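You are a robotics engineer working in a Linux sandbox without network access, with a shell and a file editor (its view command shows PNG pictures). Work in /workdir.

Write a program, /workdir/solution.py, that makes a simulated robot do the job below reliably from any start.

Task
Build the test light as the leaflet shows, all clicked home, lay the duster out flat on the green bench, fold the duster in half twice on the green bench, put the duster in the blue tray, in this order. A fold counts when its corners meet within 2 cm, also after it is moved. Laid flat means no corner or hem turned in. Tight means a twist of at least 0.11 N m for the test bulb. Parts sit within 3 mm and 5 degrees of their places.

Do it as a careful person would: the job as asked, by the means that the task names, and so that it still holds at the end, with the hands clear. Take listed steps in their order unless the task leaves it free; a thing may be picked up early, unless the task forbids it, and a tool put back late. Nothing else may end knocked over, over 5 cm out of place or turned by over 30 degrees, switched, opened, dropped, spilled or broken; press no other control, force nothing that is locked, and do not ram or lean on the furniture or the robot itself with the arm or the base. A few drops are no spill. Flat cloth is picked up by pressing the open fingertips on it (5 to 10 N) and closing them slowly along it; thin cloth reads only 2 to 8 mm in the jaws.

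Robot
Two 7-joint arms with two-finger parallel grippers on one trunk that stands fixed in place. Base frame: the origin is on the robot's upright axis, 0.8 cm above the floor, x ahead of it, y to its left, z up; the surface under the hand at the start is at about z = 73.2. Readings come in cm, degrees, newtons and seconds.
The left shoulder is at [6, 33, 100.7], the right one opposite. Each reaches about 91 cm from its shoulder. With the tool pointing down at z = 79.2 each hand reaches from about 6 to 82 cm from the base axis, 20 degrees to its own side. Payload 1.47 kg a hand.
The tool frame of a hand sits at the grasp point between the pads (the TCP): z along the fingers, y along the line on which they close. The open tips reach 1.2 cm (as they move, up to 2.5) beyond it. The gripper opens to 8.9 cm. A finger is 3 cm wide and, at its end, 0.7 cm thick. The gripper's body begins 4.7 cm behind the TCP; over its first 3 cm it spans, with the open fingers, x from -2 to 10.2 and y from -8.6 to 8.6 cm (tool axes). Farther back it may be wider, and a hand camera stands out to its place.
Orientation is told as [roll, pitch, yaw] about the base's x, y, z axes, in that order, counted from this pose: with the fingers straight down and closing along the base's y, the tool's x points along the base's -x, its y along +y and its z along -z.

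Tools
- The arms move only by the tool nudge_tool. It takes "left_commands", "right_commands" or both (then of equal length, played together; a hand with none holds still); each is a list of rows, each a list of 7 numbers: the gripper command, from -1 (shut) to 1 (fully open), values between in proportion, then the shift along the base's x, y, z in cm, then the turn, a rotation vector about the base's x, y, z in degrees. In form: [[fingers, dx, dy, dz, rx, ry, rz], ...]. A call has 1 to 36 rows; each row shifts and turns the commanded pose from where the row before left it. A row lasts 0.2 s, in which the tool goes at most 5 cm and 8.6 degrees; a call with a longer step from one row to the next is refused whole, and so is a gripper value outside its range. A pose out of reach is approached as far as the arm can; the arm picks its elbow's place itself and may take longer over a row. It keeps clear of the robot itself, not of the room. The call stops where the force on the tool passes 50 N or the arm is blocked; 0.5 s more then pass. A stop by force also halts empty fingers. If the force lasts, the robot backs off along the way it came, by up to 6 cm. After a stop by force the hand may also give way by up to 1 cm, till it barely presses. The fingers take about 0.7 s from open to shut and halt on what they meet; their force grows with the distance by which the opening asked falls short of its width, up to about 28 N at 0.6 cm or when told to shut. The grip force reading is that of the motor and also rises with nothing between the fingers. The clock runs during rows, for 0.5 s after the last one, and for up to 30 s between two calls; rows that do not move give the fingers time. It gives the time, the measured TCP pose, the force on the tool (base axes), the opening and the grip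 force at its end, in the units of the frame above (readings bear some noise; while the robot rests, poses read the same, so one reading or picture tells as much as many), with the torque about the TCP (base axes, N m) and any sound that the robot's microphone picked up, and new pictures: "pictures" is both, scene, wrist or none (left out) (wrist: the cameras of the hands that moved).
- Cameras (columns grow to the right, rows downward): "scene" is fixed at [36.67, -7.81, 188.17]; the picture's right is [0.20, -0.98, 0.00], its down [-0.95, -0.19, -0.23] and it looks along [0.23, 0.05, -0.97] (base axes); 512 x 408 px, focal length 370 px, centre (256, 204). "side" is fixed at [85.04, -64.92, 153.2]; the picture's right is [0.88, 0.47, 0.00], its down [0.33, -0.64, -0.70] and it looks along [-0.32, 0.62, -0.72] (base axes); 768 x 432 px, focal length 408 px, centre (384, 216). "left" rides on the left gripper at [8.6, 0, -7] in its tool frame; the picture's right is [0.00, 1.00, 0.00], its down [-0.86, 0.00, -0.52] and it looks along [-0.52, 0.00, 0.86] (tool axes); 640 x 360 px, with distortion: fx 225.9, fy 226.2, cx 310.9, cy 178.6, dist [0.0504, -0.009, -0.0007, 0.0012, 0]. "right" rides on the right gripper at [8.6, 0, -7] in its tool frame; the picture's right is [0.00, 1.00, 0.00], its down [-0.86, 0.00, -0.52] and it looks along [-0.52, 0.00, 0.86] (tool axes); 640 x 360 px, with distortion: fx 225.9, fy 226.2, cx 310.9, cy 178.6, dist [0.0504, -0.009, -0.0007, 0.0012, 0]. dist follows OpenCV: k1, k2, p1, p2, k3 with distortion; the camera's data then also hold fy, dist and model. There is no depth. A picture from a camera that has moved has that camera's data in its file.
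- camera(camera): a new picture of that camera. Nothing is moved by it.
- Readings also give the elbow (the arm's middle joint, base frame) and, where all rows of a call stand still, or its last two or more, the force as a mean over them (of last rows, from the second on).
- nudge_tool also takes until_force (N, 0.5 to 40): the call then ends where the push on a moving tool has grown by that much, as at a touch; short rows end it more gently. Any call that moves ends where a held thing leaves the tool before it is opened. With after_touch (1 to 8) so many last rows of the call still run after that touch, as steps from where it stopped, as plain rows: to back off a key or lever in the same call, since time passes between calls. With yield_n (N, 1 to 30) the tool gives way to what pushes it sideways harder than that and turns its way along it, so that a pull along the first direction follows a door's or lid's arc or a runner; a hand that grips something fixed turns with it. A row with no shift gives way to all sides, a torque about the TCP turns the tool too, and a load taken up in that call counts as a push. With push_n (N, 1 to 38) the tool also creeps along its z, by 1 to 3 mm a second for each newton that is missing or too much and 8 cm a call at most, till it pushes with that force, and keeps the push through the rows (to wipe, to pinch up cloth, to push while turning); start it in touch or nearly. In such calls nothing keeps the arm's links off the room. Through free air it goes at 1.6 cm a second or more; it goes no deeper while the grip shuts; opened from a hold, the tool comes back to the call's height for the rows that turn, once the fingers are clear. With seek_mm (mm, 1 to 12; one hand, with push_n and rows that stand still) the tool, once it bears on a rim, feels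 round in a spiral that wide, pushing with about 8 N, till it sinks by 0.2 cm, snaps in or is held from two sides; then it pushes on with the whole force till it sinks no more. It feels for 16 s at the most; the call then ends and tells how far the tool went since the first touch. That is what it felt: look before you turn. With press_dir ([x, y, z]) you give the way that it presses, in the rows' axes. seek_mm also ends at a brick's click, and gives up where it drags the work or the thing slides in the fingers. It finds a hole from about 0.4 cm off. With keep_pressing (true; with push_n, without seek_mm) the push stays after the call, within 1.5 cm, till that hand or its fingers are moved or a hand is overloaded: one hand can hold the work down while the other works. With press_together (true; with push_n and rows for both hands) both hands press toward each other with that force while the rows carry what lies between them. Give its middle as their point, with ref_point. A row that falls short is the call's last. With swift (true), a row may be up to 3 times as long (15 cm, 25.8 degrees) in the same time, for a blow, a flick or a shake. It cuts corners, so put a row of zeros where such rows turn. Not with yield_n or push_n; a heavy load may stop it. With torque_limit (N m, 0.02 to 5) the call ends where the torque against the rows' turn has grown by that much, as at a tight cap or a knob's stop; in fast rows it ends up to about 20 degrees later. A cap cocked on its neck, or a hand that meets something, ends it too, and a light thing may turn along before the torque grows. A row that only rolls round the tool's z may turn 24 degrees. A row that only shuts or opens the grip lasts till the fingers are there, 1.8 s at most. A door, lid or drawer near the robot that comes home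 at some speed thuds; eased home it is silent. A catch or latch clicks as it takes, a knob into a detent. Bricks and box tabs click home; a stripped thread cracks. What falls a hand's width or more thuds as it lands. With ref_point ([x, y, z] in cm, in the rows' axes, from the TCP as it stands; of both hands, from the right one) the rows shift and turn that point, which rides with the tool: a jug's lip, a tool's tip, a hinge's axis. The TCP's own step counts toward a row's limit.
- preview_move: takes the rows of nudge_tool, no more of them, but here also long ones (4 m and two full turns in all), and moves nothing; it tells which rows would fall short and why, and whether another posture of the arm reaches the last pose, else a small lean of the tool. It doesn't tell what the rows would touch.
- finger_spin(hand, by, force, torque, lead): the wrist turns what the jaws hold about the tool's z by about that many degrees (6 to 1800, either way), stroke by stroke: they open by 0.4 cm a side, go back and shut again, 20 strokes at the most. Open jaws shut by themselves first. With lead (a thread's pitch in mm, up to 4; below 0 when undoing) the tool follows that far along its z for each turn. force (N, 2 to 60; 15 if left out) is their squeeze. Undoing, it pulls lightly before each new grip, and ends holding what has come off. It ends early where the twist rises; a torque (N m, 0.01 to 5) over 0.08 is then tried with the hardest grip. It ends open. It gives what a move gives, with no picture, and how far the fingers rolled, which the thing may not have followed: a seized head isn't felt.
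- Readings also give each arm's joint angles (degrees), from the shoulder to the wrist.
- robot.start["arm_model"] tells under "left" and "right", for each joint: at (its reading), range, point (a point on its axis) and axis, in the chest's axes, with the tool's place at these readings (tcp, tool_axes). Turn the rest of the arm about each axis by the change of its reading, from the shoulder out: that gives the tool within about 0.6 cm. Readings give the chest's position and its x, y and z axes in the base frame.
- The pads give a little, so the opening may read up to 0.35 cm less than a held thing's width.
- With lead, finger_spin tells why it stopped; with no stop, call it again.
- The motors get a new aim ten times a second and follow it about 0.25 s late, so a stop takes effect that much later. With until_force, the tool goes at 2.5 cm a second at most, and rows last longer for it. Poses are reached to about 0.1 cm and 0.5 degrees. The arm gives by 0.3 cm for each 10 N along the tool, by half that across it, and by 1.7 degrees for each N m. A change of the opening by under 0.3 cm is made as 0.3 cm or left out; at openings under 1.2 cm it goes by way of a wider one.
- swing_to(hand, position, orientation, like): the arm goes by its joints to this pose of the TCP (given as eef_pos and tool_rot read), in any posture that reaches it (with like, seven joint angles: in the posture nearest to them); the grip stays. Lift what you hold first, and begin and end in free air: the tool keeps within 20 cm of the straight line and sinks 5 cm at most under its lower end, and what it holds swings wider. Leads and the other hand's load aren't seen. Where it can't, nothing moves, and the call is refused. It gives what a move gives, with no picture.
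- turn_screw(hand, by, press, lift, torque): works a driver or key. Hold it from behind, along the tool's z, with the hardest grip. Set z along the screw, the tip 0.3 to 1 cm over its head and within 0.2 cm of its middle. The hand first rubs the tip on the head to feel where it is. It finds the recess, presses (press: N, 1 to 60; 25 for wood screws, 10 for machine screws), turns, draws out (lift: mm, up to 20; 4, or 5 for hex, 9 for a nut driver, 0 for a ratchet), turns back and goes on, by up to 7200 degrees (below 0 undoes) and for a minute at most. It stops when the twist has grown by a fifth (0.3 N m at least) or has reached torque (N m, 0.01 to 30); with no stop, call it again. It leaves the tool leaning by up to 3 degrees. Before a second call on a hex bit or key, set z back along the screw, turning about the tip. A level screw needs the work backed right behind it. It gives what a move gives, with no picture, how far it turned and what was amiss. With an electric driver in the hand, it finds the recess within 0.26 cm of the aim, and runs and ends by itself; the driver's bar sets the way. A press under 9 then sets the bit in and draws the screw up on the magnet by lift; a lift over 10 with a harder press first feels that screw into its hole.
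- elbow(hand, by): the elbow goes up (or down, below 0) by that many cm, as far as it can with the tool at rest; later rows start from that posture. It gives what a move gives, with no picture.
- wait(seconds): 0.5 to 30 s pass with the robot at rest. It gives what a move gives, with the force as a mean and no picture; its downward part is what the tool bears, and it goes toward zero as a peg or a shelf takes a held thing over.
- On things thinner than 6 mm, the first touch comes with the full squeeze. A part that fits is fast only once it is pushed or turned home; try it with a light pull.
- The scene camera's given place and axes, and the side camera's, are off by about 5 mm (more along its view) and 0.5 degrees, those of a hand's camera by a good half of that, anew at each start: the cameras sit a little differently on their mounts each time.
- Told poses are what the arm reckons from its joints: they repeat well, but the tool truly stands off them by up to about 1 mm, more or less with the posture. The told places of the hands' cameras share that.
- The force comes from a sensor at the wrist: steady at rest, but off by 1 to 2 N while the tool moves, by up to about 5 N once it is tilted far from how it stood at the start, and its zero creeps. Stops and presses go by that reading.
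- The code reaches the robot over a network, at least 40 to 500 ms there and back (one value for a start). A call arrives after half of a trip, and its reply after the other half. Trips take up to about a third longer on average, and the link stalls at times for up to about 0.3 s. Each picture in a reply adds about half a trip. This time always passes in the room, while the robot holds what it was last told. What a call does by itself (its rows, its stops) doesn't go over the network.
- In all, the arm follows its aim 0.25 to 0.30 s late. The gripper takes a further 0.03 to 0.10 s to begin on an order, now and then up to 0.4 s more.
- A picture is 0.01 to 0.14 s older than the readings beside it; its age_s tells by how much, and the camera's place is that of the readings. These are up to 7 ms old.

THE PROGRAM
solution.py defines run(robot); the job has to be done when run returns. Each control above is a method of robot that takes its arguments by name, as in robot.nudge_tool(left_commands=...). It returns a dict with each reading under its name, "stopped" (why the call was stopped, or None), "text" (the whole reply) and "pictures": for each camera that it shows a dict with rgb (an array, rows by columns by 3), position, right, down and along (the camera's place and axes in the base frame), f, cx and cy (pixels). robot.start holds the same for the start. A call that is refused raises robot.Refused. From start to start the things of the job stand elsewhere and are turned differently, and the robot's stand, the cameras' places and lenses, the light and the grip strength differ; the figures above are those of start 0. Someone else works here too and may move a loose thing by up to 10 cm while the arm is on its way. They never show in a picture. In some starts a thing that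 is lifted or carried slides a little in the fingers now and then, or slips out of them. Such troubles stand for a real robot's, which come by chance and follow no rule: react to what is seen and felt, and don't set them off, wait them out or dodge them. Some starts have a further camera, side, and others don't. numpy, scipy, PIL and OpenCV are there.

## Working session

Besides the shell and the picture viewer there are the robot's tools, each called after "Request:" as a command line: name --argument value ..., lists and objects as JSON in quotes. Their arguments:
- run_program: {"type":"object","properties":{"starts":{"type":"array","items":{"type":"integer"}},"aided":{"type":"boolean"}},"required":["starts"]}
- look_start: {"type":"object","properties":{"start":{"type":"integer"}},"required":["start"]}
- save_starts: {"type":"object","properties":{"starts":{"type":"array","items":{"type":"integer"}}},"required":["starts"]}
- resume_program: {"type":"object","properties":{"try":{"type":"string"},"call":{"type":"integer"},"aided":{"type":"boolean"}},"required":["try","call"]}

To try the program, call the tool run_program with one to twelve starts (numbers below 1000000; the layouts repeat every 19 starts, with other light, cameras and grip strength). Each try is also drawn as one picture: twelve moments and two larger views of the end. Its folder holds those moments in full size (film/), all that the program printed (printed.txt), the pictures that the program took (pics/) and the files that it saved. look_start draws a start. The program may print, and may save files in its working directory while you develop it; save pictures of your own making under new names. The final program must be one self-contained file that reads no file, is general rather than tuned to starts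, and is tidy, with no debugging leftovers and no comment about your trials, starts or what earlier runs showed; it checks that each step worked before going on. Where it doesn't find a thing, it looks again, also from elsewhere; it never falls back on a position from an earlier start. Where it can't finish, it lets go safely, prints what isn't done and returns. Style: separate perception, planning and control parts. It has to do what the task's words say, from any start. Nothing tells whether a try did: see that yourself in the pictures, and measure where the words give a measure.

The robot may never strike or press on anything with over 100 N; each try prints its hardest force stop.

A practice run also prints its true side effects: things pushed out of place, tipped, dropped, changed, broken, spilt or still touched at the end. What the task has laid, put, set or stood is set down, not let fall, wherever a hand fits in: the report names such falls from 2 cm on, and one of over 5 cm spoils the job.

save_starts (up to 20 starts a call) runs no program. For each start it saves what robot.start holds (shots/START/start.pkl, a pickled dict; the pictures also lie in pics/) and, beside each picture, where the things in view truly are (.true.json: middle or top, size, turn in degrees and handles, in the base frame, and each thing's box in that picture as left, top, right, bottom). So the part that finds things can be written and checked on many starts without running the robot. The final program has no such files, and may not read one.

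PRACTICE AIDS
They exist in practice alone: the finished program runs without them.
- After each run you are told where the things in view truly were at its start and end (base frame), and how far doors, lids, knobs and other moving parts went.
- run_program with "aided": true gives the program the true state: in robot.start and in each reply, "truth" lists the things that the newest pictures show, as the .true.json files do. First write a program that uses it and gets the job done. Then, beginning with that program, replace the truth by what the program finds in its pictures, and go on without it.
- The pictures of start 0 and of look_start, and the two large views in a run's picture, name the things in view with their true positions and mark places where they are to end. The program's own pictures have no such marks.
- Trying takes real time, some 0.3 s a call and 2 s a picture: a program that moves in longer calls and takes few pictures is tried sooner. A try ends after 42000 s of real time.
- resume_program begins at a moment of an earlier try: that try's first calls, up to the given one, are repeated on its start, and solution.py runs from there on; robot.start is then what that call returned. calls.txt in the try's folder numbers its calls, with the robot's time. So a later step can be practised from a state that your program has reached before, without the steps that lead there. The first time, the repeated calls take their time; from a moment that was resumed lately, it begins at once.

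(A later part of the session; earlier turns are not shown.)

```bash
cd /workdir && cat > /tmp/dbg.py <<'EOF'
import sys; sys.argv=['x','99'][:1]+['-1']; src=open('dev/reach2.py').read().split("if sys.argv[1]")[0]; exec(src)
for k,s,ang,y in ((3,1,40,14),(10,1,40,14),(10,1,55,8),(0,1,55,8),(16,1,55,8),(7,1,55,8)):
    C,S=setup(k); sp=S.space(); A,B=C.hands[::s]
    a=heading(s*ang); n=heading(s*(ang-90)); c=np.array([-25.3,y])
    PA=np.array([pad_pose(at_height(c+.7*n+x*a,z),a,n,l,r,w) for x,z,l,r,w in [(-1,-2.6,25,0,8.8),(1.5,1,25,0,8.8),(3,2,10,14,0),(14,10.5,0,14,0),(25,1.6,-35,14,0),(30,4,-30,14,2.5)]])
    PB=np.array([pad_pose(at_height(c+12.4*n+x*a,z),a,-n,l,0,w) for x,z,l,w in [(-.5,.2,4,4),(14,10,0,0),(23,1,-15,0),(27,4,-15,3)]])
    print(k,ang,A.side,'base x %.1f'%apply(A.frame,PA[0,:3,3])[0],sp.strain(A,PA).round(1),sp.strain(B,PB).round(1),sp.clearance(PA[2:],2.5).round(1),sp.clearance(PB,4).round(1),A.arm.solve(A.frame@PA)[0][0].round())
print(A.arm.low,A.arm.high)
J=np.tile([0.,15,0,105,0,60,0],(6,1)); J[:,3]=[150,160,166,172,176,180]; P=A.arm.chain(J)[1]; print(length(P[:,5]-P[:,1]).round(1),length(P[:,6]-P[:,1]).round(1))
EOF
python /tmp/dbg.py
```

```text
3 40 left base x 49.1 [inf inf 0.6 0.  1.7 inf] [0.  1.5 inf inf] [3. 3. 3. 3.] [3. 3. 3. 3.] [ 41.  25.  -8. 128. -51.  26. 203.]
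10 40 left base x 34.7 [inf inf inf 0.1 0.  0. ] [ 0.  0. inf inf] [3. 3. 3. 3.] [3. 3. 3. 3.] [ 52.  14.  -6. 146. -60.  27. 225.]
10 55 left base x 33.6 [0.  0.  0.3 1.1 0.  0. ] [ 0.  0. inf inf] [3. 3. 3. 3.] [3. 3. 3. 3.] [  60.   21.   -4.  135.  -40.   37. -132.]
0 55 left base x 36.0 [0.  0.  0.1 1.4 0.  0. ] [ 0.  0. inf inf] [3. 3. 3. 3.] [3. 3. 3. 3.] [  58.   23.   -4.  131.  -37.   39. -133.]
16 55 left base x 26.3 [0.8 1.1 inf inf 0.2 0. ] [ 0.  0. inf inf] [3. 3. 3. 3.] [3. 3. 3. 3.] [  55.    4.   -2.  157.  -36.   38. -118.]
7 55 left base x 26.9 [0.  0.  0.  inf 0.6 0.5] [0.2 0.  0.  0.3] [3. 3. 3. 3.] [3. 3. 3. 3.] [  71.   29.   -2.  119.  -21.   53. -120.]
[-175. -116. -175.   -3. -175.  -95. -175.] [175. 118. 175. 181. 175. 178. 175.]
[29.3 24.2 21.2 18.  16.  13.9] [32.  26.9 24.  21.4 19.8 18.4]
```

```bash
cd /workdir && for r in 101 102 103 105; do ./cl.sh $r | cut -c1-150 | grep -A9 -m1 "order\|before.*" | tail -0; echo == $r; grep -h " al \| f2 \| f1 " runs/${r}_*/log.txt | tail -7 | cut -c7-150 | sed "s/  */ /g; s/[][,'()]//g"; done
```

```text
== 101
ook 10 #3 f1 0.36 v1 1 a0.99 -7. 28.3 13.4 13.3 27.3 27.5 -6.8 -6.3 -6.6 -6.8 13.5 -13.9 -13.9 13.5
ook 10 #12 f1 0.36 v2 1 a0.99 -6. 29.2 13.4 13.3 27.3 27.3 -6.6 -6.1 -6.4 -6.5 13.7 -13.6 -13.7 13.7
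 before #19 al 13.7 13.7 -13.6 -13.6 ac 5.9 5.8 6.1 5.8 z 0.2 0.1 0.1 0.3
 pinch0.31 0.31 #20 al 10.9 11.0 -10.7 -10.7 ac 6.1 6.0 6.5 6.2 z 0.2 0.1 0.1 0.3
 hang #23 al 0.2 -0.3 -1.9 -2.0 ac 5.9 6.1 3.2 5.6 z 3.5 3.1 1.2 3.4
 down0.35 0.27 #26 al -10.5 -10.9 -13.1 -11.2 ac 5.7 5.4 3.5 5.4 z 0.1 0.2 0.1 0.3
ook 10 #35 f2 3.39 v10 1 a1.06 -10.6 28.6 13.3 13.2 15.3 13.9 -6.9 -6.7 -4.9 -6.7 -5.4 -6.0 -8.2 -6.4
== 102
ook 10 #3 f1 0.36 v1 1 a0.99 -6.1 29.2 13.4 13.3 27.3 27.3 -6.6 -6.0 -6.3 -6.5 13.7 -13.6 -13.7 13.7
 five #12 al 11.0 11.3 -8.8 -8.1 ac 4.8 4.3 6.5 6.5 z 0.2 0.1 0.1 0.2
 hang #14 al 7.9 8.2 -6.4 -5.8 ac 3.5 3.2 5.0 5.2 z 0.2 0.1 0.1 0.2
 down0.51 0.59 #17 al 8.8 9.0 -5.5 -4.7 ac 3.0 2.6 5.2 5.3 z 0.1 0.1 0.1 0.3
ook 10 #29 f2 14.50 v8 1 a0.99 -2.5 27.7 14.8 12.6 14.1 12.5 -5.8 -5.4 -5.7 -6.3 6.7 6.7 -7.8 -6.5
== 103
ook 10 #3 f1 0.36 v1 1 a0.99 -6. 29.2 13.4 13.3 27.3 27.3 -6.6 -6.1 -6.4 -6.5 13.7 -13.6 -13.7 13.7
 before #10 al 14.3 14.3 -13.0 -13.0 ac 6.1 6.0 6.2 5.9 z 0.2 0.1 0.1 0.3
 pinch0.43 0.47 #11 al 11.2 11.2 -10.2 -9.7 ac 6.3 6.2 6.3 5.9 z 0.2 0.1 0.1 0.3
 five #14 al 9.4 9.3 -9.0 -8.2 ac 6.5 6.4 6.6 6.6 z 0.2 0.1 0.1 0.2
 hang #15 al 2.3 1.3 0.7 -1.2 ac 5.9 5.4 5.7 6.1 z 3.9 3.4 3.6 4.9
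 down0.43 0.47 #18 al -10.5 -11.2 -11.1 -9.7 ac 6.3 5.6 6.2 6.7 z 0.1 0.2 0.2 0.5
ook 10 #27 f2 1.86 v9 1 a0.99 -10.6 29.1 13.6 13.7 13.7 13.4 -6.6 -5.9 -6.5 -6.9 -6.1 -6.8 -6.6 -5.3
== 105
 down #58 al -6.6 -6.7 -8.5 -4.5 ac -5.2 -5.7 -4.2 -4.4 z 0.1 0.2 0.1 0.4
 open #59 al -8.4 -8.4 -10.3 -6.4 ac -4.9 -5.3 -3.8 -4.3 z 0.1 0.3 0.1 0.4
 before #61 al -8.7 -8.8 -10.6 -6.7 ac -4.7 -5.2 -3.6 -4.1 z 0.1 0.2 0.1 0.4
 pinch0.55 #62 al -6.3 -6.4 -8.2 -4.3 ac -4.7 -5.2 -3.8 -4.2 z 0.1 0.2 0.1 0.4
 down #63 al -6.9 -6.7 -8.2 -4.1 ac -4.8 -5.4 -4.5 -4.6 z 0.5 0.7 0.5 0.8
 open #64 al -9.3 -9.1 -10.7 -6.6 ac -4.7 -5.2 -4.3 -4.5 z 0.5 0.6 0.5 0.8
ook 10 #69 f2 4.01 v10 1 a0.85 -3.8 54.4 11.9 12.9 11.8 13.  5.9 6.4 5.5 6.0 -5.5 -5.3 -6.7 -2.8
```

```bash
cd /workdir && cat > dev/reach2.py <<'EOF'
import sys; sys.path.insert(0,'dev'); from fold0 import *
def pad_pose(point,along,inward,lean,roll,w):
    R=turn(at_height(heading(bearing(along)-90)*lean,0))@attitude(bearing(-inward),inward*roll); y=R[:,1]*np.sign(R[:2,1]@along)
    return tips_at(point+y*w/2,R,w)
for k in map(int,sys.argv[1:]):
    C,S=setup(k); sp=S.space(); out=[]
    for s,(A,B) in ((1,(C.left,C.right)),(-1,(C.right,C.left))):
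        for ang in (10,20,30):
          for dl in (0,15,30):
            a=heading(s*ang); n=heading(s*(ang-90)); ok=[]
            for y in range(10,46,2):
                c=np.array([-25,y]); body=c+grid((0,0),(27.5,13.7),1).reshape(-1,2)@np.array([a,n])
                if sp.tree.query(at_height(body,.5))[0].min()<1.5: continue
                PA=np.array([pad_pose(at_height(c+.7*n+x*a,z),heading(s*(ang-d*dl)),heading(s*(ang-90-d*dl)),l,r,w) for x,z,l,r,w,d in [(-1,-2.2,22,0,8.8,1),(1.5,1,22,0,8.8,1),(3,2,12,8,0,1),(14,10.5,0,12,0,0),(25,1.6,-30,12,0,-.7),(28,4,-25,12,2.5,-.7)]])
                PB=np.array([pad_pose(at_height(c+12.4*n+x*a,z),a,-n,l,0,w) for x,z,l,w in [(-.5,.2,2,4),(14,10,0,0),(23,1,-5,0),(27,4,0,3)]])
                base=apply(A.frame,PA[0,:3,3]); wr=apply(PA[1],[0,0,-24])
                if base[0]<18.5 or length((wr-B.shoulder)[:2])<15: continue
                cost=sp.strain(A,PA).max()+sp.strain(B,PB).max()
                if cost<99 and min(sp.clearance(PA[2:],2.5).min(),sp.clearance(PB,4).min())>.5: ok.append((y,cost))
            if ok: out.append('%+d/%d:%d..%d(%.0f)'%(s*ang,dl,ok[0][0],ok[-1][0],min(c for _,c in ok)))
    print('%2d'%k,*out,flush=True)
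EOF
(python dev/reach2.py 0 1 2 3 4 5 6 7 8 > /tmp/a.txt & python dev/reach2.py 9 10 11 12 13 14 15 16 17 18 > /tmp/b.txt; wait); cat /tmp/a.txt /tmp/b.txt
```

```text
 0 -20/30:30..32(2)
 1
 2
 3
 4
 5
 6
 7
 8
 9
10 -10/30:28..28(3)
11 -20/0:32..32(3)
12
13
14
15 -20/30:30..32(2)
16
17 -20/30:30..32(3)
18 +10/30:28..32(1) -10/30:28..30(2)
```

```bash
cd /workdir && cat > /tmp/dbg.py <<'EOF'
import sys; src=open('dev/reach2.py').read().split("for k in map")[0]; exec(src)
for k,s,ang,y,dl in ((3,1,10,26,15),(10,1,10,26,15),(10,-1,10,18,15),(10,-1,10,18,30),(16,-1,20,22,30),(7,-1,10,18,30),(7,1,10,26,30),(2,-1,10,18,30)):
    C,S=setup(k); sp=S.space(); A,B=C.hands[::s]
    a=heading(s*ang); n=heading(s*(ang-90)); c=np.array([-25,y])
    PA=np.array([pad_pose(at_height(c+.7*n+x*a,z),heading(s*(ang-d*dl)),heading(s*(ang-90-d*dl)),l,r,w) for x,z,l,r,w,d in [(-1,-2.2,22,0,8.8,1),(1.5,1,22,0,8.8,1),(3,2,12,8,0,1),(14,10.5,0,12,0,0),(25,1.6,-30,12,0,-.7),(28,4,-25,12,2.5,-.7)]])
    PB=np.array([pad_pose(at_height(c+12.4*n+x*a,z),a,-n,l,0,w) for x,z,l,w in [(-.5,.2,2,4),(14,10,0,0),(23,1,-5,0),(27,4,0,3)]])
    J=A.arm.solve(A.frame@PA)[0]; JB=B.arm.solve(B.frame@PB)[0]
    print(k,s*ang,dl,'j7',*J[:,6].round().astype(int),'j4',*J[:,3].round().astype(int),'B j4',*JB[:,3].round().astype(int),'j7',*JB[:,6].round().astype(int),'gap',*sp.clearance(PA[2:],2.5).round(1),*sp.clearance(PB,4).round(1))
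EOF
python /tmp/dbg.py
```

```text
3 10 15 j7 109 104 71 93 111 110 j4 145 142 139 102 25 25 B j4 96 42 26 25 j7 131 123 119 118 gap 3.0 3.0 3.0 3.0 3.0 3.0 -0.7 3.0
10 10 15 j7 235 196 64 92 103 104 j4 149 152 164 135 75 67 B j4 122 95 66 50 j7 144 132 124 124 gap 3.0 3.0 3.0 3.0 3.0 3.0 -0.7 3.0
10 -10 15 j7 189 183 164 145 131 133 j4 117 117 126 112 74 68 B j4 158 128 102 93 j7 89 89 89 89 gap 3.0 3.0 -1.4 -0.2 3.0 3.0 3.0 3.0
10 -10 30 j7 176 169 140 145 136 139 j4 119 120 127 112 84 78 B j4 158 128 102 93 j7 89 89 89 89 gap 3.0 3.0 -1.4 -1.1 3.0 3.0 3.0 3.0
16 -20 30 j7 169 165 147 156 148 151 j4 95 95 104 91 66 58 B j4 184 155 137 130 j7 62 74 80 79 gap 3.0 3.0 -2.2 -1.4 3.0 3.0 3.0 3.0
7 -10 30 j7 196 176 112 124 122 125 j4 142 144 153 132 95 89 B j4 173 148 130 123 j7 139 120 111 112 gap 3.0 3.0 -1.4 -1.1 3.0 3.0 3.0 3.0
7 10 30 j7 222 200 137 128 110 114 j4 161 165 177 159 129 125 B j4 147 119 94 84 j7 128 117 111 111 gap 3.0 3.0 3.0 3.0 3.0 3.0 -0.7 3.0
2 -10 30 j7 177 171 146 150 137 141 j4 116 116 125 111 87 81 B j4 175 145 124 116 j7 87 88 89 89 gap 3.0 3.0 -1.4 -1.1 3.0 3.0 3.0 3.0
```

```bash
cd /workdir && python - <<'EOF'
import sys; sys.path.insert(0,'dev')
s=open('src/28_bench.py').read()
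a=s.index('    @property\n    def front'); b=s.index('    def pieces')
open('src/28_bench.py','w').write(s[:a]+s[b:])
s=open('src/55_fold.py').read().replace('scene.front','scene.low[0]'); open('src/55_fold.py','w').write(s)
EOF
cat >> dev/scoop.py <<'EOF'
def top(f,tag,c,half=11,h=None):
    v=(h or f.hand).view(); k=100/half; c=np.array(c)
    im=v.sample(v.rgb,at_height(grid(c-half,c+half-1/k,1/k),.3))[::-1,::-1,::-1].copy(); cv2.imwrite('shot%03d_%s.png'%(_N[0],tag),im)
def pairs(f,tag):
    C=corners(f.hand.frame); log(' ',tag,'#%d'%_N[0],'x',*(C[:,0]-C[0,0]).round(1),'y',*(C[:,1]-C[0,1]).round(1),'z',*C[:,2].round(1),'at',*C[0,:2].round(1),'gap %.2f'%gaps(f.hand.frame)[-1],f.hand.opening)
def scoop1(f,inset,side=-1,e=.7,depth=2.0,rise=3.3,lean=20):
    d=_l(f); K=d.corners(); h=f.hand; team=Team(h); along,left=unit((K[1]-K[0]).sum(0)),unit((K[:,0]-K[:,1]).sum(0))
    make=lambda x,z,lean,w,y=0:[pad_pose(at_height(K[0,0]+(y-inset)*left+x*along,z),along,-side*left,lean,0,w)]
    x=e+(depth+.1)*np.tan(np.radians(lean)); tp=rise-depth; log('hem',K[0].round(1).tolist())
    h.travel(f.scene.space(),make(-.8,5,lean,8.8)[0],8.8)
    team.move(make(-.8,-depth,lean,8.8),step=2); team.move(make(x,-depth,lean,8.8),step=.7); near(f,'push',K[0])
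    team.move(make(x,tp,lean,8.8),step=.8); near(f,'rise',K[0]); hshot(f,'rise')
    glide(team,list(np.linspace((x,tp,lean,8.8),(x+1.5,tp,lean/2,1.3),8)[1:])+[(x+2,tp,lean/2,0)]*2,make); near(f,'shut',K[0]); hshot(f,'shut')
    return K,make,x+2
EOF
cat > dev/v.py <<'EOF'
def exp(robot):
    f=begin(robot,'101_start10/c12'); d=_l(f); f.lay=Lay((f.hand,),None,None,0,0); h=f.hand; team=Team(h)
    drag(f,d.middle,np.array([-22.5-1.65-d.corners()[0,:,0].mean(),22-d.middle[1]]))
    K,make,x=scoop1(f,5.0); c=[*(K[1].mean(0)-[6,0]),1]
    team.move(make(x+2,5,0,0),make(9,9.5,0,0),make(14,10.5,-10,0),step=1.8); sshot(f,'apex',[-10,22,5])
    team.move(make(19,8.5,-20,0),make(23,5,-30,0),step=1.8); sshot(f,'five',c)
    team.move(make(24.2,1.5,-35,0),step=1.2); sshot(f,'down',c); hshot(f,'down'); pairs(f,'down')
    team.move(make(23,5,-30,0),make(19,8.5,-20,0),make(14,10.5,-10,0),make(20,9,-20,0,-2),make(25,6,-30,0,-4),step=1.8); pairs(f,'side')
    team.move(make(25.2,4,-35,0,-3),make(24.2,1.5,-35,0),step=1.2); sshot(f,'down2',c); hshot(f,'down'); pairs(f,'down2')
    x=24.2; glide(team,[(x,1.5,-35,1.3),(x+.6,1.5,-35,2),(x+1.5,1.5,-35,2.5),(x+2.5,1.5,-35,2.5),(x+4,1.8,-35,2.5),(x+6,4,-35,2.5),(x+7,7,-30,2.5)],make); pairs(f,'open')
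    f.folds.append(heading(180)); f.last_seen=K[1].mean(0)-[7,0]; _l(f)
EOF
./b.sh; cat dev/shots.py
```

```text
import sys,glob,cv2,numpy as np,os,re
pat=sys.argv[2] if len(sys.argv)>2 else '.'; rows=[]
for a in sys.argv[1].split(','):
  for r in sorted(glob.glob(f'/workdir/runs/{a}*')):
    fs=[f for f in sorted(glob.glob(r+'/shot*.png')) if re.search(pat,os.path.basename(f))]+sorted(glob.glob(r+'/top*.png'))[-1:]
    ims=[cv2.imread(f) for f in fs]; ims=[m if len(m)==200 else cv2.resize(m,(200,200),interpolation=cv2.INTER_AREA) for m in ims]; row=[]
    for m in ims:
        if sum(x.shape[1] for x in row)+m.shape[1]>1850: rows.append(np.hstack(row)); row=[]
        row.append(m)
    if row: rows.append(np.hstack(row))
w=max(r.shape[1] for r in rows); cv2.imwrite('/workdir/m.png',np.vstack([np.pad(r,((0,0),(0,w-r.shape[1]),(0,0))) for r in rows]))
```

Request:
resume_program --try "101_start10" --call 142 --aided true

```text
start 10: the program ran to its end; ended at 345 s after 40 calls; force stops 0; side effects: wl duster is still touched; picture: runs/109_start10/film.png
truly, at the start (base frame, cm): skirt ring middle [42.9, -14.4, 73.9], turned -165.0 degrees; bulb holder middle [73.3, -5.7, 75.0], turned 55.0 degrees; test bulb middle [46.6, 0.5, 75.0], turned 160.0 degrees; switch module middle [69.5, -13.2, 74.2], turned 115.0 degrees; fuse bridge middle [62.4, 3.1, 73.7], turned 36.0 degrees; pilot neon middle [49.5, -9.0, 73.7], turned 156.0 degrees; probe terminal middle [60.5, -23.7, 73.7], turned 92.0 degrees; duster middle [54.9, 20.9, 74.7], its own corners [[49.1, 29.4, 73.1], [50.1, 19.6, 73.2], [55.7, 14.1, 75.4], [60.2, 25.5, 73.1]], 30% lying open; green bench top [65.2, -29.4, 73.0], turned -98.0 degrees; blue tray top [61.2, 45.5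, 73.4], turned -98.0 degrees; solder reel middle [50.1, -39.3, 77.4], turned -98.0 degrees; folded beige shorts middle [46.5, -41.3, 75.4], turned -97.0 degrees; folded beige shorts middle [44.5, -42.5, 73.8], turned -100.0 degrees; leaflet middle [89.4, -8.0, 86.3], turned -93.0 degrees; red tape middle [42.4, -46.7, 77.2], turned -98.0 degrees; dish middle [67.5, -47.9, 74.1], turned -98.0 degrees
truly, at the end (base frame, cm): skirt ring middle [42.9, -14.4, 73.9], turned -165.0 degrees; bulb holder middle [73.3, -5.7, 75.0], turned 55.0 degrees; test bulb middle [47.5, -0.3, 75.0], turned -90.0 degrees; switch module middle [69.5, -13.2, 74.2], turned 115.0 degrees; fuse bridge middle [63.0, 1.5, 73.7], turned 1.0 degrees; pilot neon middle [49.5, -9.0, 73.7], turned 156.0 degrees; probe terminal middle [60.5, -23.7, 73.7], turned 92.0 degrees; duster middle [55.9, 12.0, 74.6], its own corners [[63.0, 19.2, 73.2], [62.2, 14.0, 79.9], [62.2, 14.5, 79.6], [62.9, 19.2, 73.1]], 25% lying open; green bench top [65.2, -29.4, 73.0], turned -98.0 degrees; blue tray top [61.2, 45.5, 73.4], turned -98.0 degrees; red tape middle [42.4, -46.7, 77.2], turned -98.0 degrees; folded beige shorts middle [46.5, -41.3, 75.4], turned -97.0 degrees; solder reel middle [50.1, -39.3, 77.4], turned -98.0 degrees; folded beige shorts middle [44.5, -42.5, 73.8], turned -100.0 degrees; leaflet middle [89.4, -8.0, 86.3], turned -93.0 degrees; blue tray middle [61.2, 45.5, 74.4], turned -98.0 degrees
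```

```bash
cd /workdir && cut -c7-170 runs/109*/log.txt | sed "s/  */ /g; s/[][,'()]//g" | tail -22; python dev/shots.py 109
```

```text
 #27 SHORT left hand out of reach approached as far as the arm can: row 4 row 4: the arm is stretched; short by 0.5 cm and 1.0 degrees
 down #29 x 3.3 1.9 1.5 3.2 y 29.1 28.0 28.5 29.1 z 0.2 2.9 2.7 0.1 0.2 1.33
 down #30 x 0.0 -1.4 -1.6 -0.1 y 0.0 -1.1 -0.5 -0.0 z 0.2 2.9 2.7 0.1 at 3.3 29.1 gap 3.26 0.2
 side #31 x 0.0 -0.0 -0.1 -0.1 y 0.0 -5.3 -4.8 -0.0 z 0.2 6.9 6.6 0.1 at 3.3 29.1 gap 8.59 0.2
 #32 SHORT left hand out of reach approached as far as the arm can: row 1 row 1: the arm is stretched; short by 1.2 cm and 3.0 degrees
 down2 #34 x 3.3 3.2 3.1 3.2 y 29.1 23.8 24.3 29.1 z 0.2 6.9 6.6 0.1 0.2 1.33
 down2 #35 x 0.0 -0.0 -0.1 -0.1 y 0.0 -5.3 -4.8 -0.0 z 0.2 6.9 6.6 0.1 at 3.3 29.1 gap 8.59 0.2
 # 36 nudge_tool was refused: row 1 steps farther than a row can; nothing moved
XC ile "solution.py" line 1387 in play
op = self.link.call"nudge_tool" **commands **options"stopped"
 ~~~~~~~~~~~~~~^^^^^^^^^^^^^^^^^^^^^^^^^^^^^^^^^^^^^
 "solution.py" line 2204 in g
fself*a**k
 "solution.py" line 2204 in g
fself*a**k
 "solution.py" line 2166 in _logged
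y: r=_callselfname**kw
 ~~~~~^^^^^^^^^^^^^^^^
 "solution.py" line 1367 in call
ise Refusalf"{name} was refused: {refusal}" from None
ath>.Refusal: nudge_tool was refused: row 1 steps farther than a row can; nothing moved
```

View /workdir/m.png

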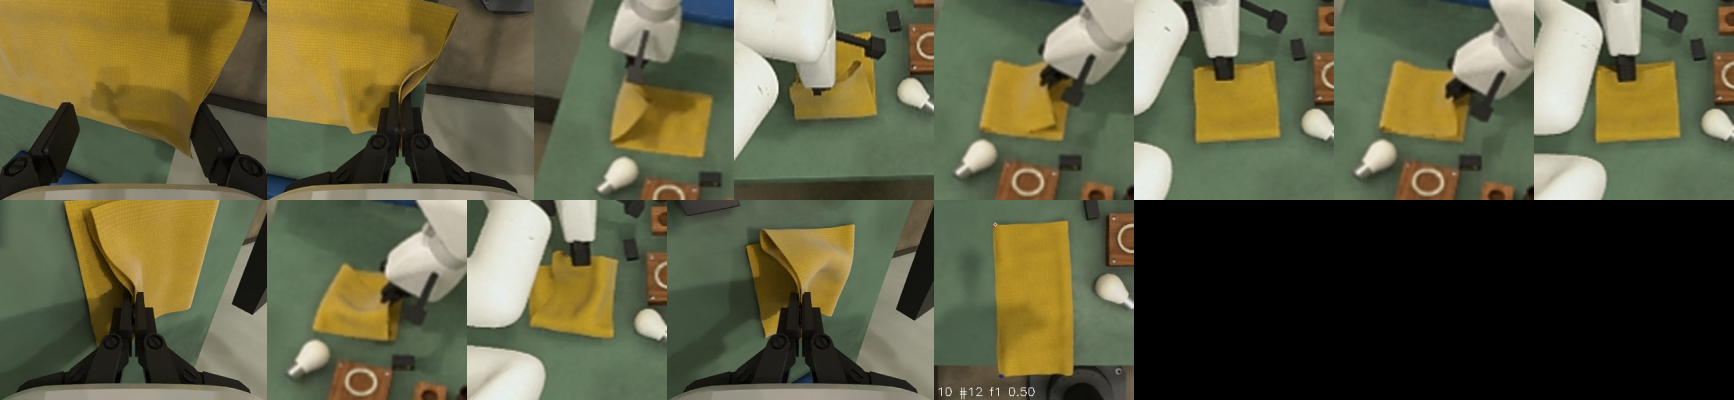

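```bash
cd /workdir; cut -c7-170 runs/109*/log.txt | sed "s/  */ /g; s/[][,'()]//g" | head -8
cat > dev/v.py <<'EOF'
def exp(robot):
    f=begin(robot,'101_start10/c12'); d=_l(f); f.lay=Lay((f.hand,),None,None,0,0); h=f.hand; team=Team(h)
    drag(f,d.middle,np.array([-22.5-1.65-d.corners()[0,:,0].mean(),24-d.middle[1]]))
    K,make,x=scoop1(f,6.0); c=[*(K[1].mean(0)-[6,0]),1]
    team.move(make(x+2,5,0,0),make(9,9.5,0,0),make(14,10.5,-10,0),make(19,8.5,-20,0),make(23,5,-22,0),step=1.8); pairs(f,'five')
    team.move(make(25,2.5,-22,0),make(25.2,.8,-22,0),step=1.2); sshot(f,'down',c); hshot(f,'down'); pairs(f,'down')
    x=25.2; glide(team,[(x,.8,-22,0),(x,1.1,-22,1.3),(x,1.3,-22,2),(x,1.7,-22,3),(x,2.1,-22,4)],make); pairs(f,'open'); hshot(f,'open')
    team.move(make(x+1,4,-18,4),make(x+1,8,-10,4),step=1.5); pairs(f,'up'); sshot(f,'up',c)
    f.folds.append(heading(180)); f.last_seen=K[1].mean(0)-[7,0]; _l(f)
EOF
./b.sh
```

```text
ook 10 #3 f1 0.36 v1 1 a0.99 -6. 29.2 13.4 13.3 27.3 27.3 -6.6 -6.0 -6.3 -6.5 13.6 -13.7 -13.7 13.7
ook 10 #12 f1 0.50 v2 1 a0.99 -10.5 22.1 13.4 13.4 27.5 27.8 -6.6 -6.1 -6.4 -6.5 13.6 -13.5 -13.5 13.7
em -24.1 27.9 -24.1 15.6
 push x 0.4 0.4 z 0.3 -0.2 1.33
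 rise x 0.2 0.3 z 1.6 1.4 1.33
 shut x 2.8 2.3 z 3.0 2.8 0.2 1.33
 apex #23 x 3.3 -10.1 -10.6 3.2 y 29.1 27.9 28.3 29.1 z 0.2 12.4 12.1 0.1 0.2 1.33
 five #26 x 3.3 0.6 0.3 3.2 y 29.1 28.1 28.7 29.1 z 0.2 6.1 6.0 0.1 0.2 1.33
```

Request:
resume_program --try "101_start10" --call 142 --aided true

```text
start 10: the program ran to its end; ended at 344 s after 38 calls; force stops 0; side effects: none; picture: runs/110_start10/film.png
truly, at the start (base frame, cm): skirt ring middle [42.9, -14.4, 73.9], turned -165.0 degrees; bulb holder middle [73.3, -5.7, 75.0], turned 55.0 degrees; test bulb middle [46.6, 0.5, 75.0], turned 160.0 degrees; switch module middle [69.5, -13.2, 74.2], turned 115.0 degrees; fuse bridge middle [62.4, 3.1, 73.7], turned 36.0 degrees; pilot neon middle [49.5, -9.0, 73.7], turned 156.0 degrees; probe terminal middle [60.5, -23.7, 73.7], turned 92.0 degrees; duster middle [54.9, 20.9, 74.7], its own corners [[49.1, 29.4, 73.1], [50.1, 19.6, 73.2], [55.7, 14.1, 75.4], [60.2, 25.5, 73.1]], 30% lying open; green bench top [65.2, -29.4, 73.0], turned -98.0 degrees; blue tray top [61.2, 45.5, 73.4], turned -98.0 degrees; solder reel middle [50.1, -39.3, 77.4], turned -98.0 degrees; folded beige shorts middle [46.5, -41.3, 75.4], turned -97.0 degrees; folded beige shorts middle [44.5, -42.5, 73.8], turned -100.0 degrees; leaflet middle [89.4, -8.0, 86.3], turned -93.0 degrees; red tape middle [42.4, -46.7, 77.2], turned -98.0 degrees; dish middle [67.5, -47.9, 74.1], turned -98.0 degrees
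truly, at the end (base frame, cm): skirt ring middle [42.9, -14.4, 73.9], turned -165.0 degrees; bulb holder middle [73.3, -5.7, 75.0], turned 55.0 degrees; test bulb middle [47.5, -0.3, 75.0], turned -90.0 degrees; switch module middle [69.5, -13.2, 74.2], turned 115.0 degrees; fuse bridge middle [63.0, 1.5, 73.7], turned 1.0 degrees; pilot neon middle [49.5, -9.0, 73.7], turned 156.0 degrees; probe terminal middle [60.5, -23.7, 73.7], turned 92.0 degrees; duster middle [56.3, 15.7, 73.3], its own corners [[63.4, 21.6, 73.2], [63.4, 21.4, 73.8], [63.1, 21.6, 74.0], [63.4, 21.3, 73.1]], 26% lying open; green bench top [65.2, -29.4, 73.0], turned -98.0 degrees; red tape middle [42.4, -46.7, 77.2], turned -98.0 degrees; blue tray middle [61.2, 45.5, 74.4], turned -98.0 degrees; folded beige shorts middle [46.5, -41.3, 75.4], turned -97.0 degrees; solder reel middle [50.1, -39.3, 77.4], turned -98.0 degrees; folded beige shorts middle [44.5, -42.5, 73.8], turned -100.0 degrees; dish middle [67.5, -47.9, 74.1], turned -98.0 degrees; grey shorts middle [45.4, -83.5, 76.4], its own corners (two of the hem, then the upper outer ends) [[41.1, -81.8, 73.2], [40.1, -94.8, 73.2], [50.4, -96.2, 73.6], [55.1, -81.9, 73.3]], the middle of its top edge [46.4, -91.3, 73.2], 18% lying open
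```

```bash
cd /workdir && cat > lg.sh <<'EOF'
for d in /workdir/runs/$1*; do cut -c6-${3:-170} $d/log.txt | sed "s/  */ /g; s/[][,'()]//g" | tail -${2:-14}; done
EOF
chmod +x lg.sh; ./lg.sh 110; python dev/shots.py 110
```

```text
look 10 #3 f1 0.36 v1 1 a0.99 -6. 29.1 13.4 13.4 27.3 27.3 -6.6 -6.1 -6.4 -6.5 13.7 -13.6 -13.6 13.7
look 10 #12 f1 0.51 v2 1 a0.99 -10.5 24.2 13.4 13.4 27.4 27.8 -6.5 -6.2 -6.5 -6.5 13.9 -13.5 -13.4 13.9
hem -24.0 30.1 -23.4 16.9
 push x -0.0 -0.1 z 0.2 -0.1 1.33
 rise x -0.0 -0.2 z 1.1 1.0 1.33
 shut x 2.4 1.8 z 2.9 2.6 0.2 1.33
 five #21 x 0.0 -1.9 -2.7 0.1 y 0.0 -0.8 -0.1 -0.1 z 0.2 5.3 5.8 0.1 at 3.3 31.3 gap 6.36 0.2
 down #24 x 3.3 3.2 2.8 3.4 y 31.3 30.9 31.3 31.2 z 0.2 1.5 1.7 0.1 0.2 1.33
 down #25 x 0.0 -0.1 -0.5 0.0 y 0.0 -0.4 -0.1 -0.1 z 0.2 1.5 1.7 0.1 at 3.3 31.3 gap 1.68 0.2
 open #26 x 0.0 0.0 -0.3 0.0 y 0.0 -0.2 -0.0 -0.3 z 0.2 0.8 1.0 0.1 at 3.3 31.5 gap 0.99 3.98
 up #28 x 0.0 0.0 -0.3 0.0 y 0.0 -0.2 -0.0 -0.3 z 0.2 0.8 1.0 0.1 at 3.3 31.5 gap 0.99 3.98
 up #30 x 3.3 3.3 3.0 3.4 y 31.5 31.3 31.5 31.2 z 0.2 0.8 1.0 0.1 3.98 1.33
look 10 #34 f2 0.99 v7 1 a1.02 -3.1 24.4 13.9 14.1 13.4 13.7 -6.6 -6.4 -6.5 -6.3 7.0 7.0 6.7 7.0
```

View /workdir/m.png

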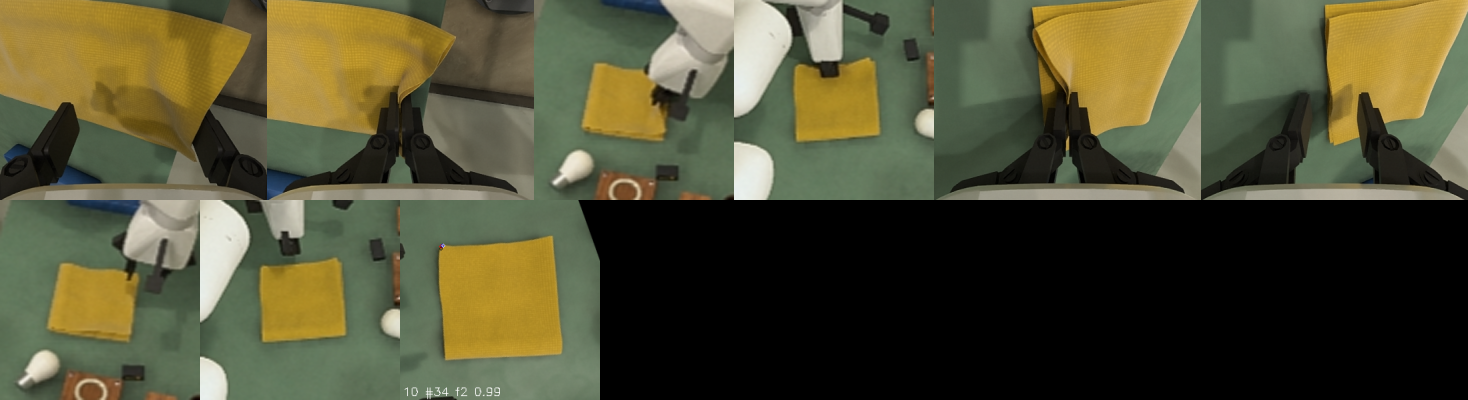

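```bash
cd /workdir; cp dev/v.py dev/v110.py
cat > dev/v.py <<'EOF'
def exp(robot):
    f=begin(robot,'074_start10/c101'); d=_l(f); f.lay=Lay((f.hand,),None,None,0,0); h=f.hand; team=Team(h)
    drag(f,d.middle,np.array([-22.5-1.65+13.5-d.middle[0],27-d.middle[1]]),yaw=-bearing(d.axes()[0]))
    K,make,x=scoop1(f,13.5); c=[*(K[1].mean(0)-[6,0]),1]
    team.move(make(x+2,4,0,0),make(9,6,-5,0),step=1.8); sshot(f,'nine',[-14,27,3])
    team.move(make(14,7,-15,0),step=1.8); sshot(f,'apex',[-10,27,3])
    team.move(make(19,6.5,-22,0),make(23,4.5,-22,0),step=1.8); sshot(f,'five',c)
    team.move(make(25,2.5,-22,0),make(25.2,.8,-22,0),step=1.2); sshot(f,'down',c)
    x=25.2; glide(team,[(x,.8,-22,0),(x,1.1,-22,1.3),(x,1.3,-22,2),(x,1.7,-22,3),(x,2.1,-22,4)],make)
    team.move(make(x+1,4,-18,4),make(x+1,8,-10,4),step=1.5); tl(f,'up')
    f.folds.append(heading(180)); f.last_seen=K[1].mean(0)-[7,0]; _l(f)
EOF
./b.sh
```

```text
(no output)
```

Request:
resume_program --try "074_start10" --call 101 --aided true

```text
start 10: the program ran to its end; ended at 256 s after 42 calls; force stops 0; side effects: none; picture: runs/111_start10/film.png
truly, at the start (base frame, cm): skirt ring middle [42.9, -14.4, 73.9], turned -165.0 degrees; bulb holder middle [73.3, -5.7, 75.0], turned 55.0 degrees; test bulb middle [46.6, 0.5, 75.0], turned 160.0 degrees; switch module middle [69.5, -13.2, 74.2], turned 115.0 degrees; fuse bridge middle [62.4, 3.1, 73.7], turned 36.0 degrees; pilot neon middle [49.5, -9.0, 73.7], turned 156.0 degrees; probe terminal middle [60.5, -23.7, 73.7], turned 92.0 degrees; duster middle [54.9, 20.9, 74.7], its own corners [[49.1, 29.4, 73.1], [50.1, 19.6, 73.2], [55.7, 14.1, 75.4], [60.2, 25.5, 73.1]], 30% lying open; green bench top [65.2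, -29.4, 73.0], turned -98.0 degrees; blue tray top [61.2, 45.5, 73.4], turned -98.0 degrees; solder reel middle [50.1, -39.3, 77.4], turned -98.0 degrees; folded beige shorts middle [46.5, -41.3, 75.4], turned -97.0 degrees; folded beige shorts middle [44.5, -42.5, 73.8], turned -100.0 degrees; leaflet middle [89.4, -8.0, 86.3], turned -93.0 degrees; red tape middle [42.4, -46.7, 77.2], turned -98.0 degrees; dish middle [67.5, -47.9, 74.1], turned -98.0 degrees
truly, at the end (base frame, cm): skirt ring middle [42.9, -14.4, 73.9], turned -165.0 degrees; bulb holder middle [73.3, -5.7, 75.0], turned 55.0 degrees; test bulb middle [47.5, -0.3, 75.0], turned -90.0 degrees; switch module middle [69.5, -13.2, 74.2], turned 115.0 degrees; fuse bridge middle [63.0, 1.5, 73.7], turned 1.0 degrees; pilot neon middle [49.5, -9.0, 73.7], turned 156.0 degrees; probe terminal middle [60.5, -23.7, 73.7], turned 92.0 degrees; duster middle [56.0, 18.6, 73.5], its own corners [[56.5, 27.1, 73.2], [52.3, 18.7, 74.3], [61.1, 3.9, 73.5], [64.3, 30.9, 73.2]], 49% lying open; green bench top [65.2, -29.4, 73.0], turned -98.0 degrees; blue tray top [61.2, 45.5, 73.4], turned -98.0 degrees; red tape middle [42.4, -46.7, 77.2], turned -98.0 degrees; folded beige shorts middle [46.5, -41.3, 75.4], turned -97.0 degrees; solder reel middle [50.1, -39.3, 77.4], turned -98.0 degrees; folded beige shorts middle [44.5, -42.5, 73.8], turned -100.0 degrees; dish middle [67.5, -47.9, 74.1], turned -98.0 degrees; grey shorts middle [45.4, -83.5, 76.4], its own corners (two of the hem, then the upper outer ends) [[41.1, -81.8, 73.2], [40.1, -94.8, 73.2], [50.4, -96.2, 73.6], [55.1, -81.9, 73.3]], the middle of its top edge [46.4, -91.3, 73.2], 18% lying open
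```

```bash
cd /workdir && ./lg.sh 111; python dev/shots.py 111
```

```text
look 10 #3 f0 0.97 v1 1 a0.98 -5.7 28.5 
look 10 #12 f0 0.97 v2 1 a0.98 -10.2 27.1 
hem -23.6 40.4 -23.2 13.2
 push x -0.3 0.5 z -0.5 0.2
 rise x -0.5 0.3 z 0.1 0.3
 shut x -0.6 0.4 z 0.3 0.9 0.16
 nine #23 x -10.3 -21.9 3.6 2.8 y 36.4 17.2 13.7 40.8 z 0.2 4.4 0.5 0.2 0.16 8.89
 apex #26 x -6.1 -17.1 3.6 2.8 y 35.8 24.9 13.7 40.8 z 0.2 1.2 0.5 0.2 0.16 8.89
 five #29 x -4.4 -8.1 3.6 2.8 y 36.5 27.0 13.7 40.8 z 0.2 1.3 0.5 0.2 0.16 8.89
 down #32 x -4.2 -7.2 3.6 2.8 y 35.9 27.1 13.7 40.8 z 0.2 1.3 0.5 0.2 0.16 8.89
 up #34 x -4.3 -7.3 3.6 2.9 y 36.0 27.1 13.7 40.9 z 0.2 1.3 0.5 0.2 4.02 8.89
look 10 #38 f1 9.46 v5 1 a0.95 -3.1 27.3 12.4 12.9 26.6 26.8 0.9 4.1 -6.2 -6.5 -8.7 0.1 13.8 -13.4
```

View /workdir/m.png

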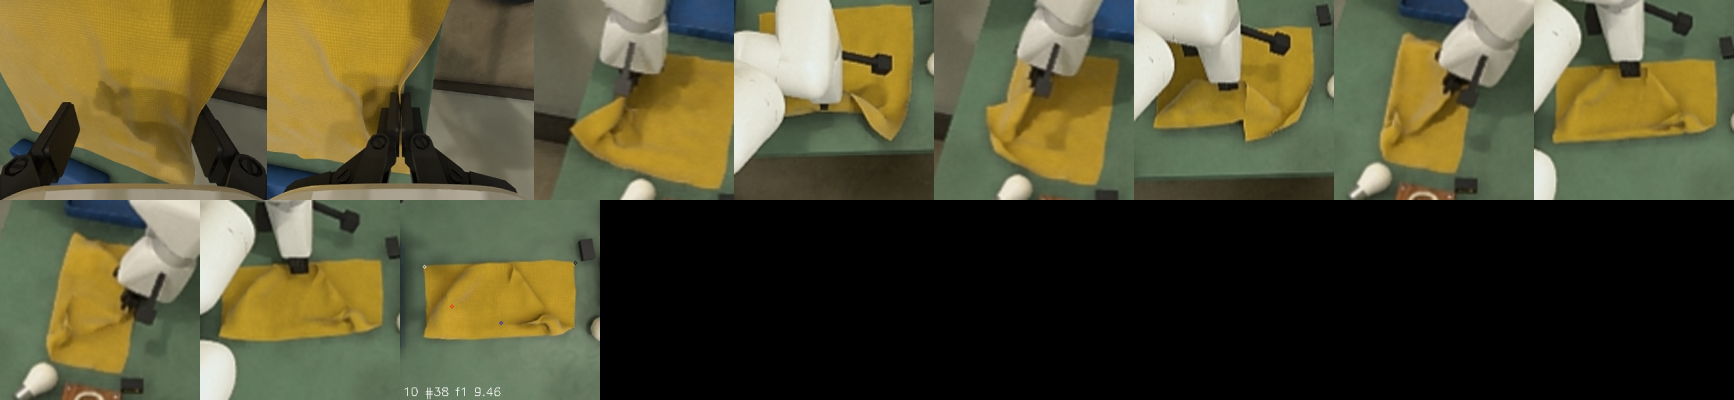

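```bash
cd /workdir; for d in runs/098* runs/105*; do echo "$(basename $d | cut -c1-3,10-) $(grep -h VARY $d/log.txt | cut -c12-50) $(grep -h ' f1 ' $d/log.txt | awk '{printf "%s ",$6}')"; done; grep -h " al " runs/105*/log.txt | head -6 | cut -c7-150 | sed "s/  */ /g; s/[][,'()]//g"; python - <<'EOF'
import glob,cv2,numpy as np,re
ims=[]
for d in sorted(glob.glob('/workdir/runs/098*'))+glob.glob('/workdir/runs/105*'):
    L=[l for l in open(d+'/log.txt') if ' look ' in l]
    for i,l in enumerate(L):
        if ' f1 ' in l: ims.append(cv2.imread(d+'/top%02d.png'%i)[56:200].copy()); cv2.putText(ims[-1],' '.join(l.split()[2:6:3]),(3,12),0,.45,(255,255,255),1); break
ims+=[0*ims[0]]*(-len(ims)%4)
cv2.imwrite('/workdir/m.png',np.vstack([np.hstack(ims[i:i+4]) for i in range(0,len(ims),4)]))
EOF
```

```text
09810  1.96 2.33 2.06 
09811  2.25 2.31 1.61 2.11 
09812  2.03 2.93 
09814  
09817  1.71 4.43 1.96 
09826  1.90 
09828  2.11 1.92 1.34 2.06 
09829  2.11 2.20 2.71 1.80 
09830  1.92 2.26 
09833  1.20 2.30 1.64 2.35 
09836  1.90 1.87 3.20 2.02 
0987  26.22 2.73 
10510 2.0, 0.55, 8, 6.6] 3.68 3.64 
 before #10 al -1.7 -1.3 25.2 25.5 ac 13.8 -13.8 -13.9 13.3 z 0.1 0.2 0.5 0.2
 pinch0.2 0.27 #11 al -0.3 0.3 24.3 24.0 ac 13.4 -13.5 -13.6 13.5 z 0.1 0.3 0.5 0.2
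 hem-0.4 -0.5 -0.0 -0.50.2 0.2 #17 al -0.3 0.2 -12.7 -13.3 ac 13.4 -13.4 -14.1 13.1 z 12.0 12.4 0.1 0.1
 before #42 al 13.7 14.3 -12.8 -11.4 ac 6.0 6.1 6.2 2.8 z 0.2 0.1 0.1 0.2
 pinch0.43 0.59 #43 al 10.9 11.3 -10.1 -8.9 ac 5.6 5.9 6.3 2.6 z 0.2 0.1 0.1 0.2
 down #45 al -10.5 -11.0 -9.3 -9.5 ac 5.4 5.4 7.5 3.7 z 0.1 0.2 0.1 0.4
```

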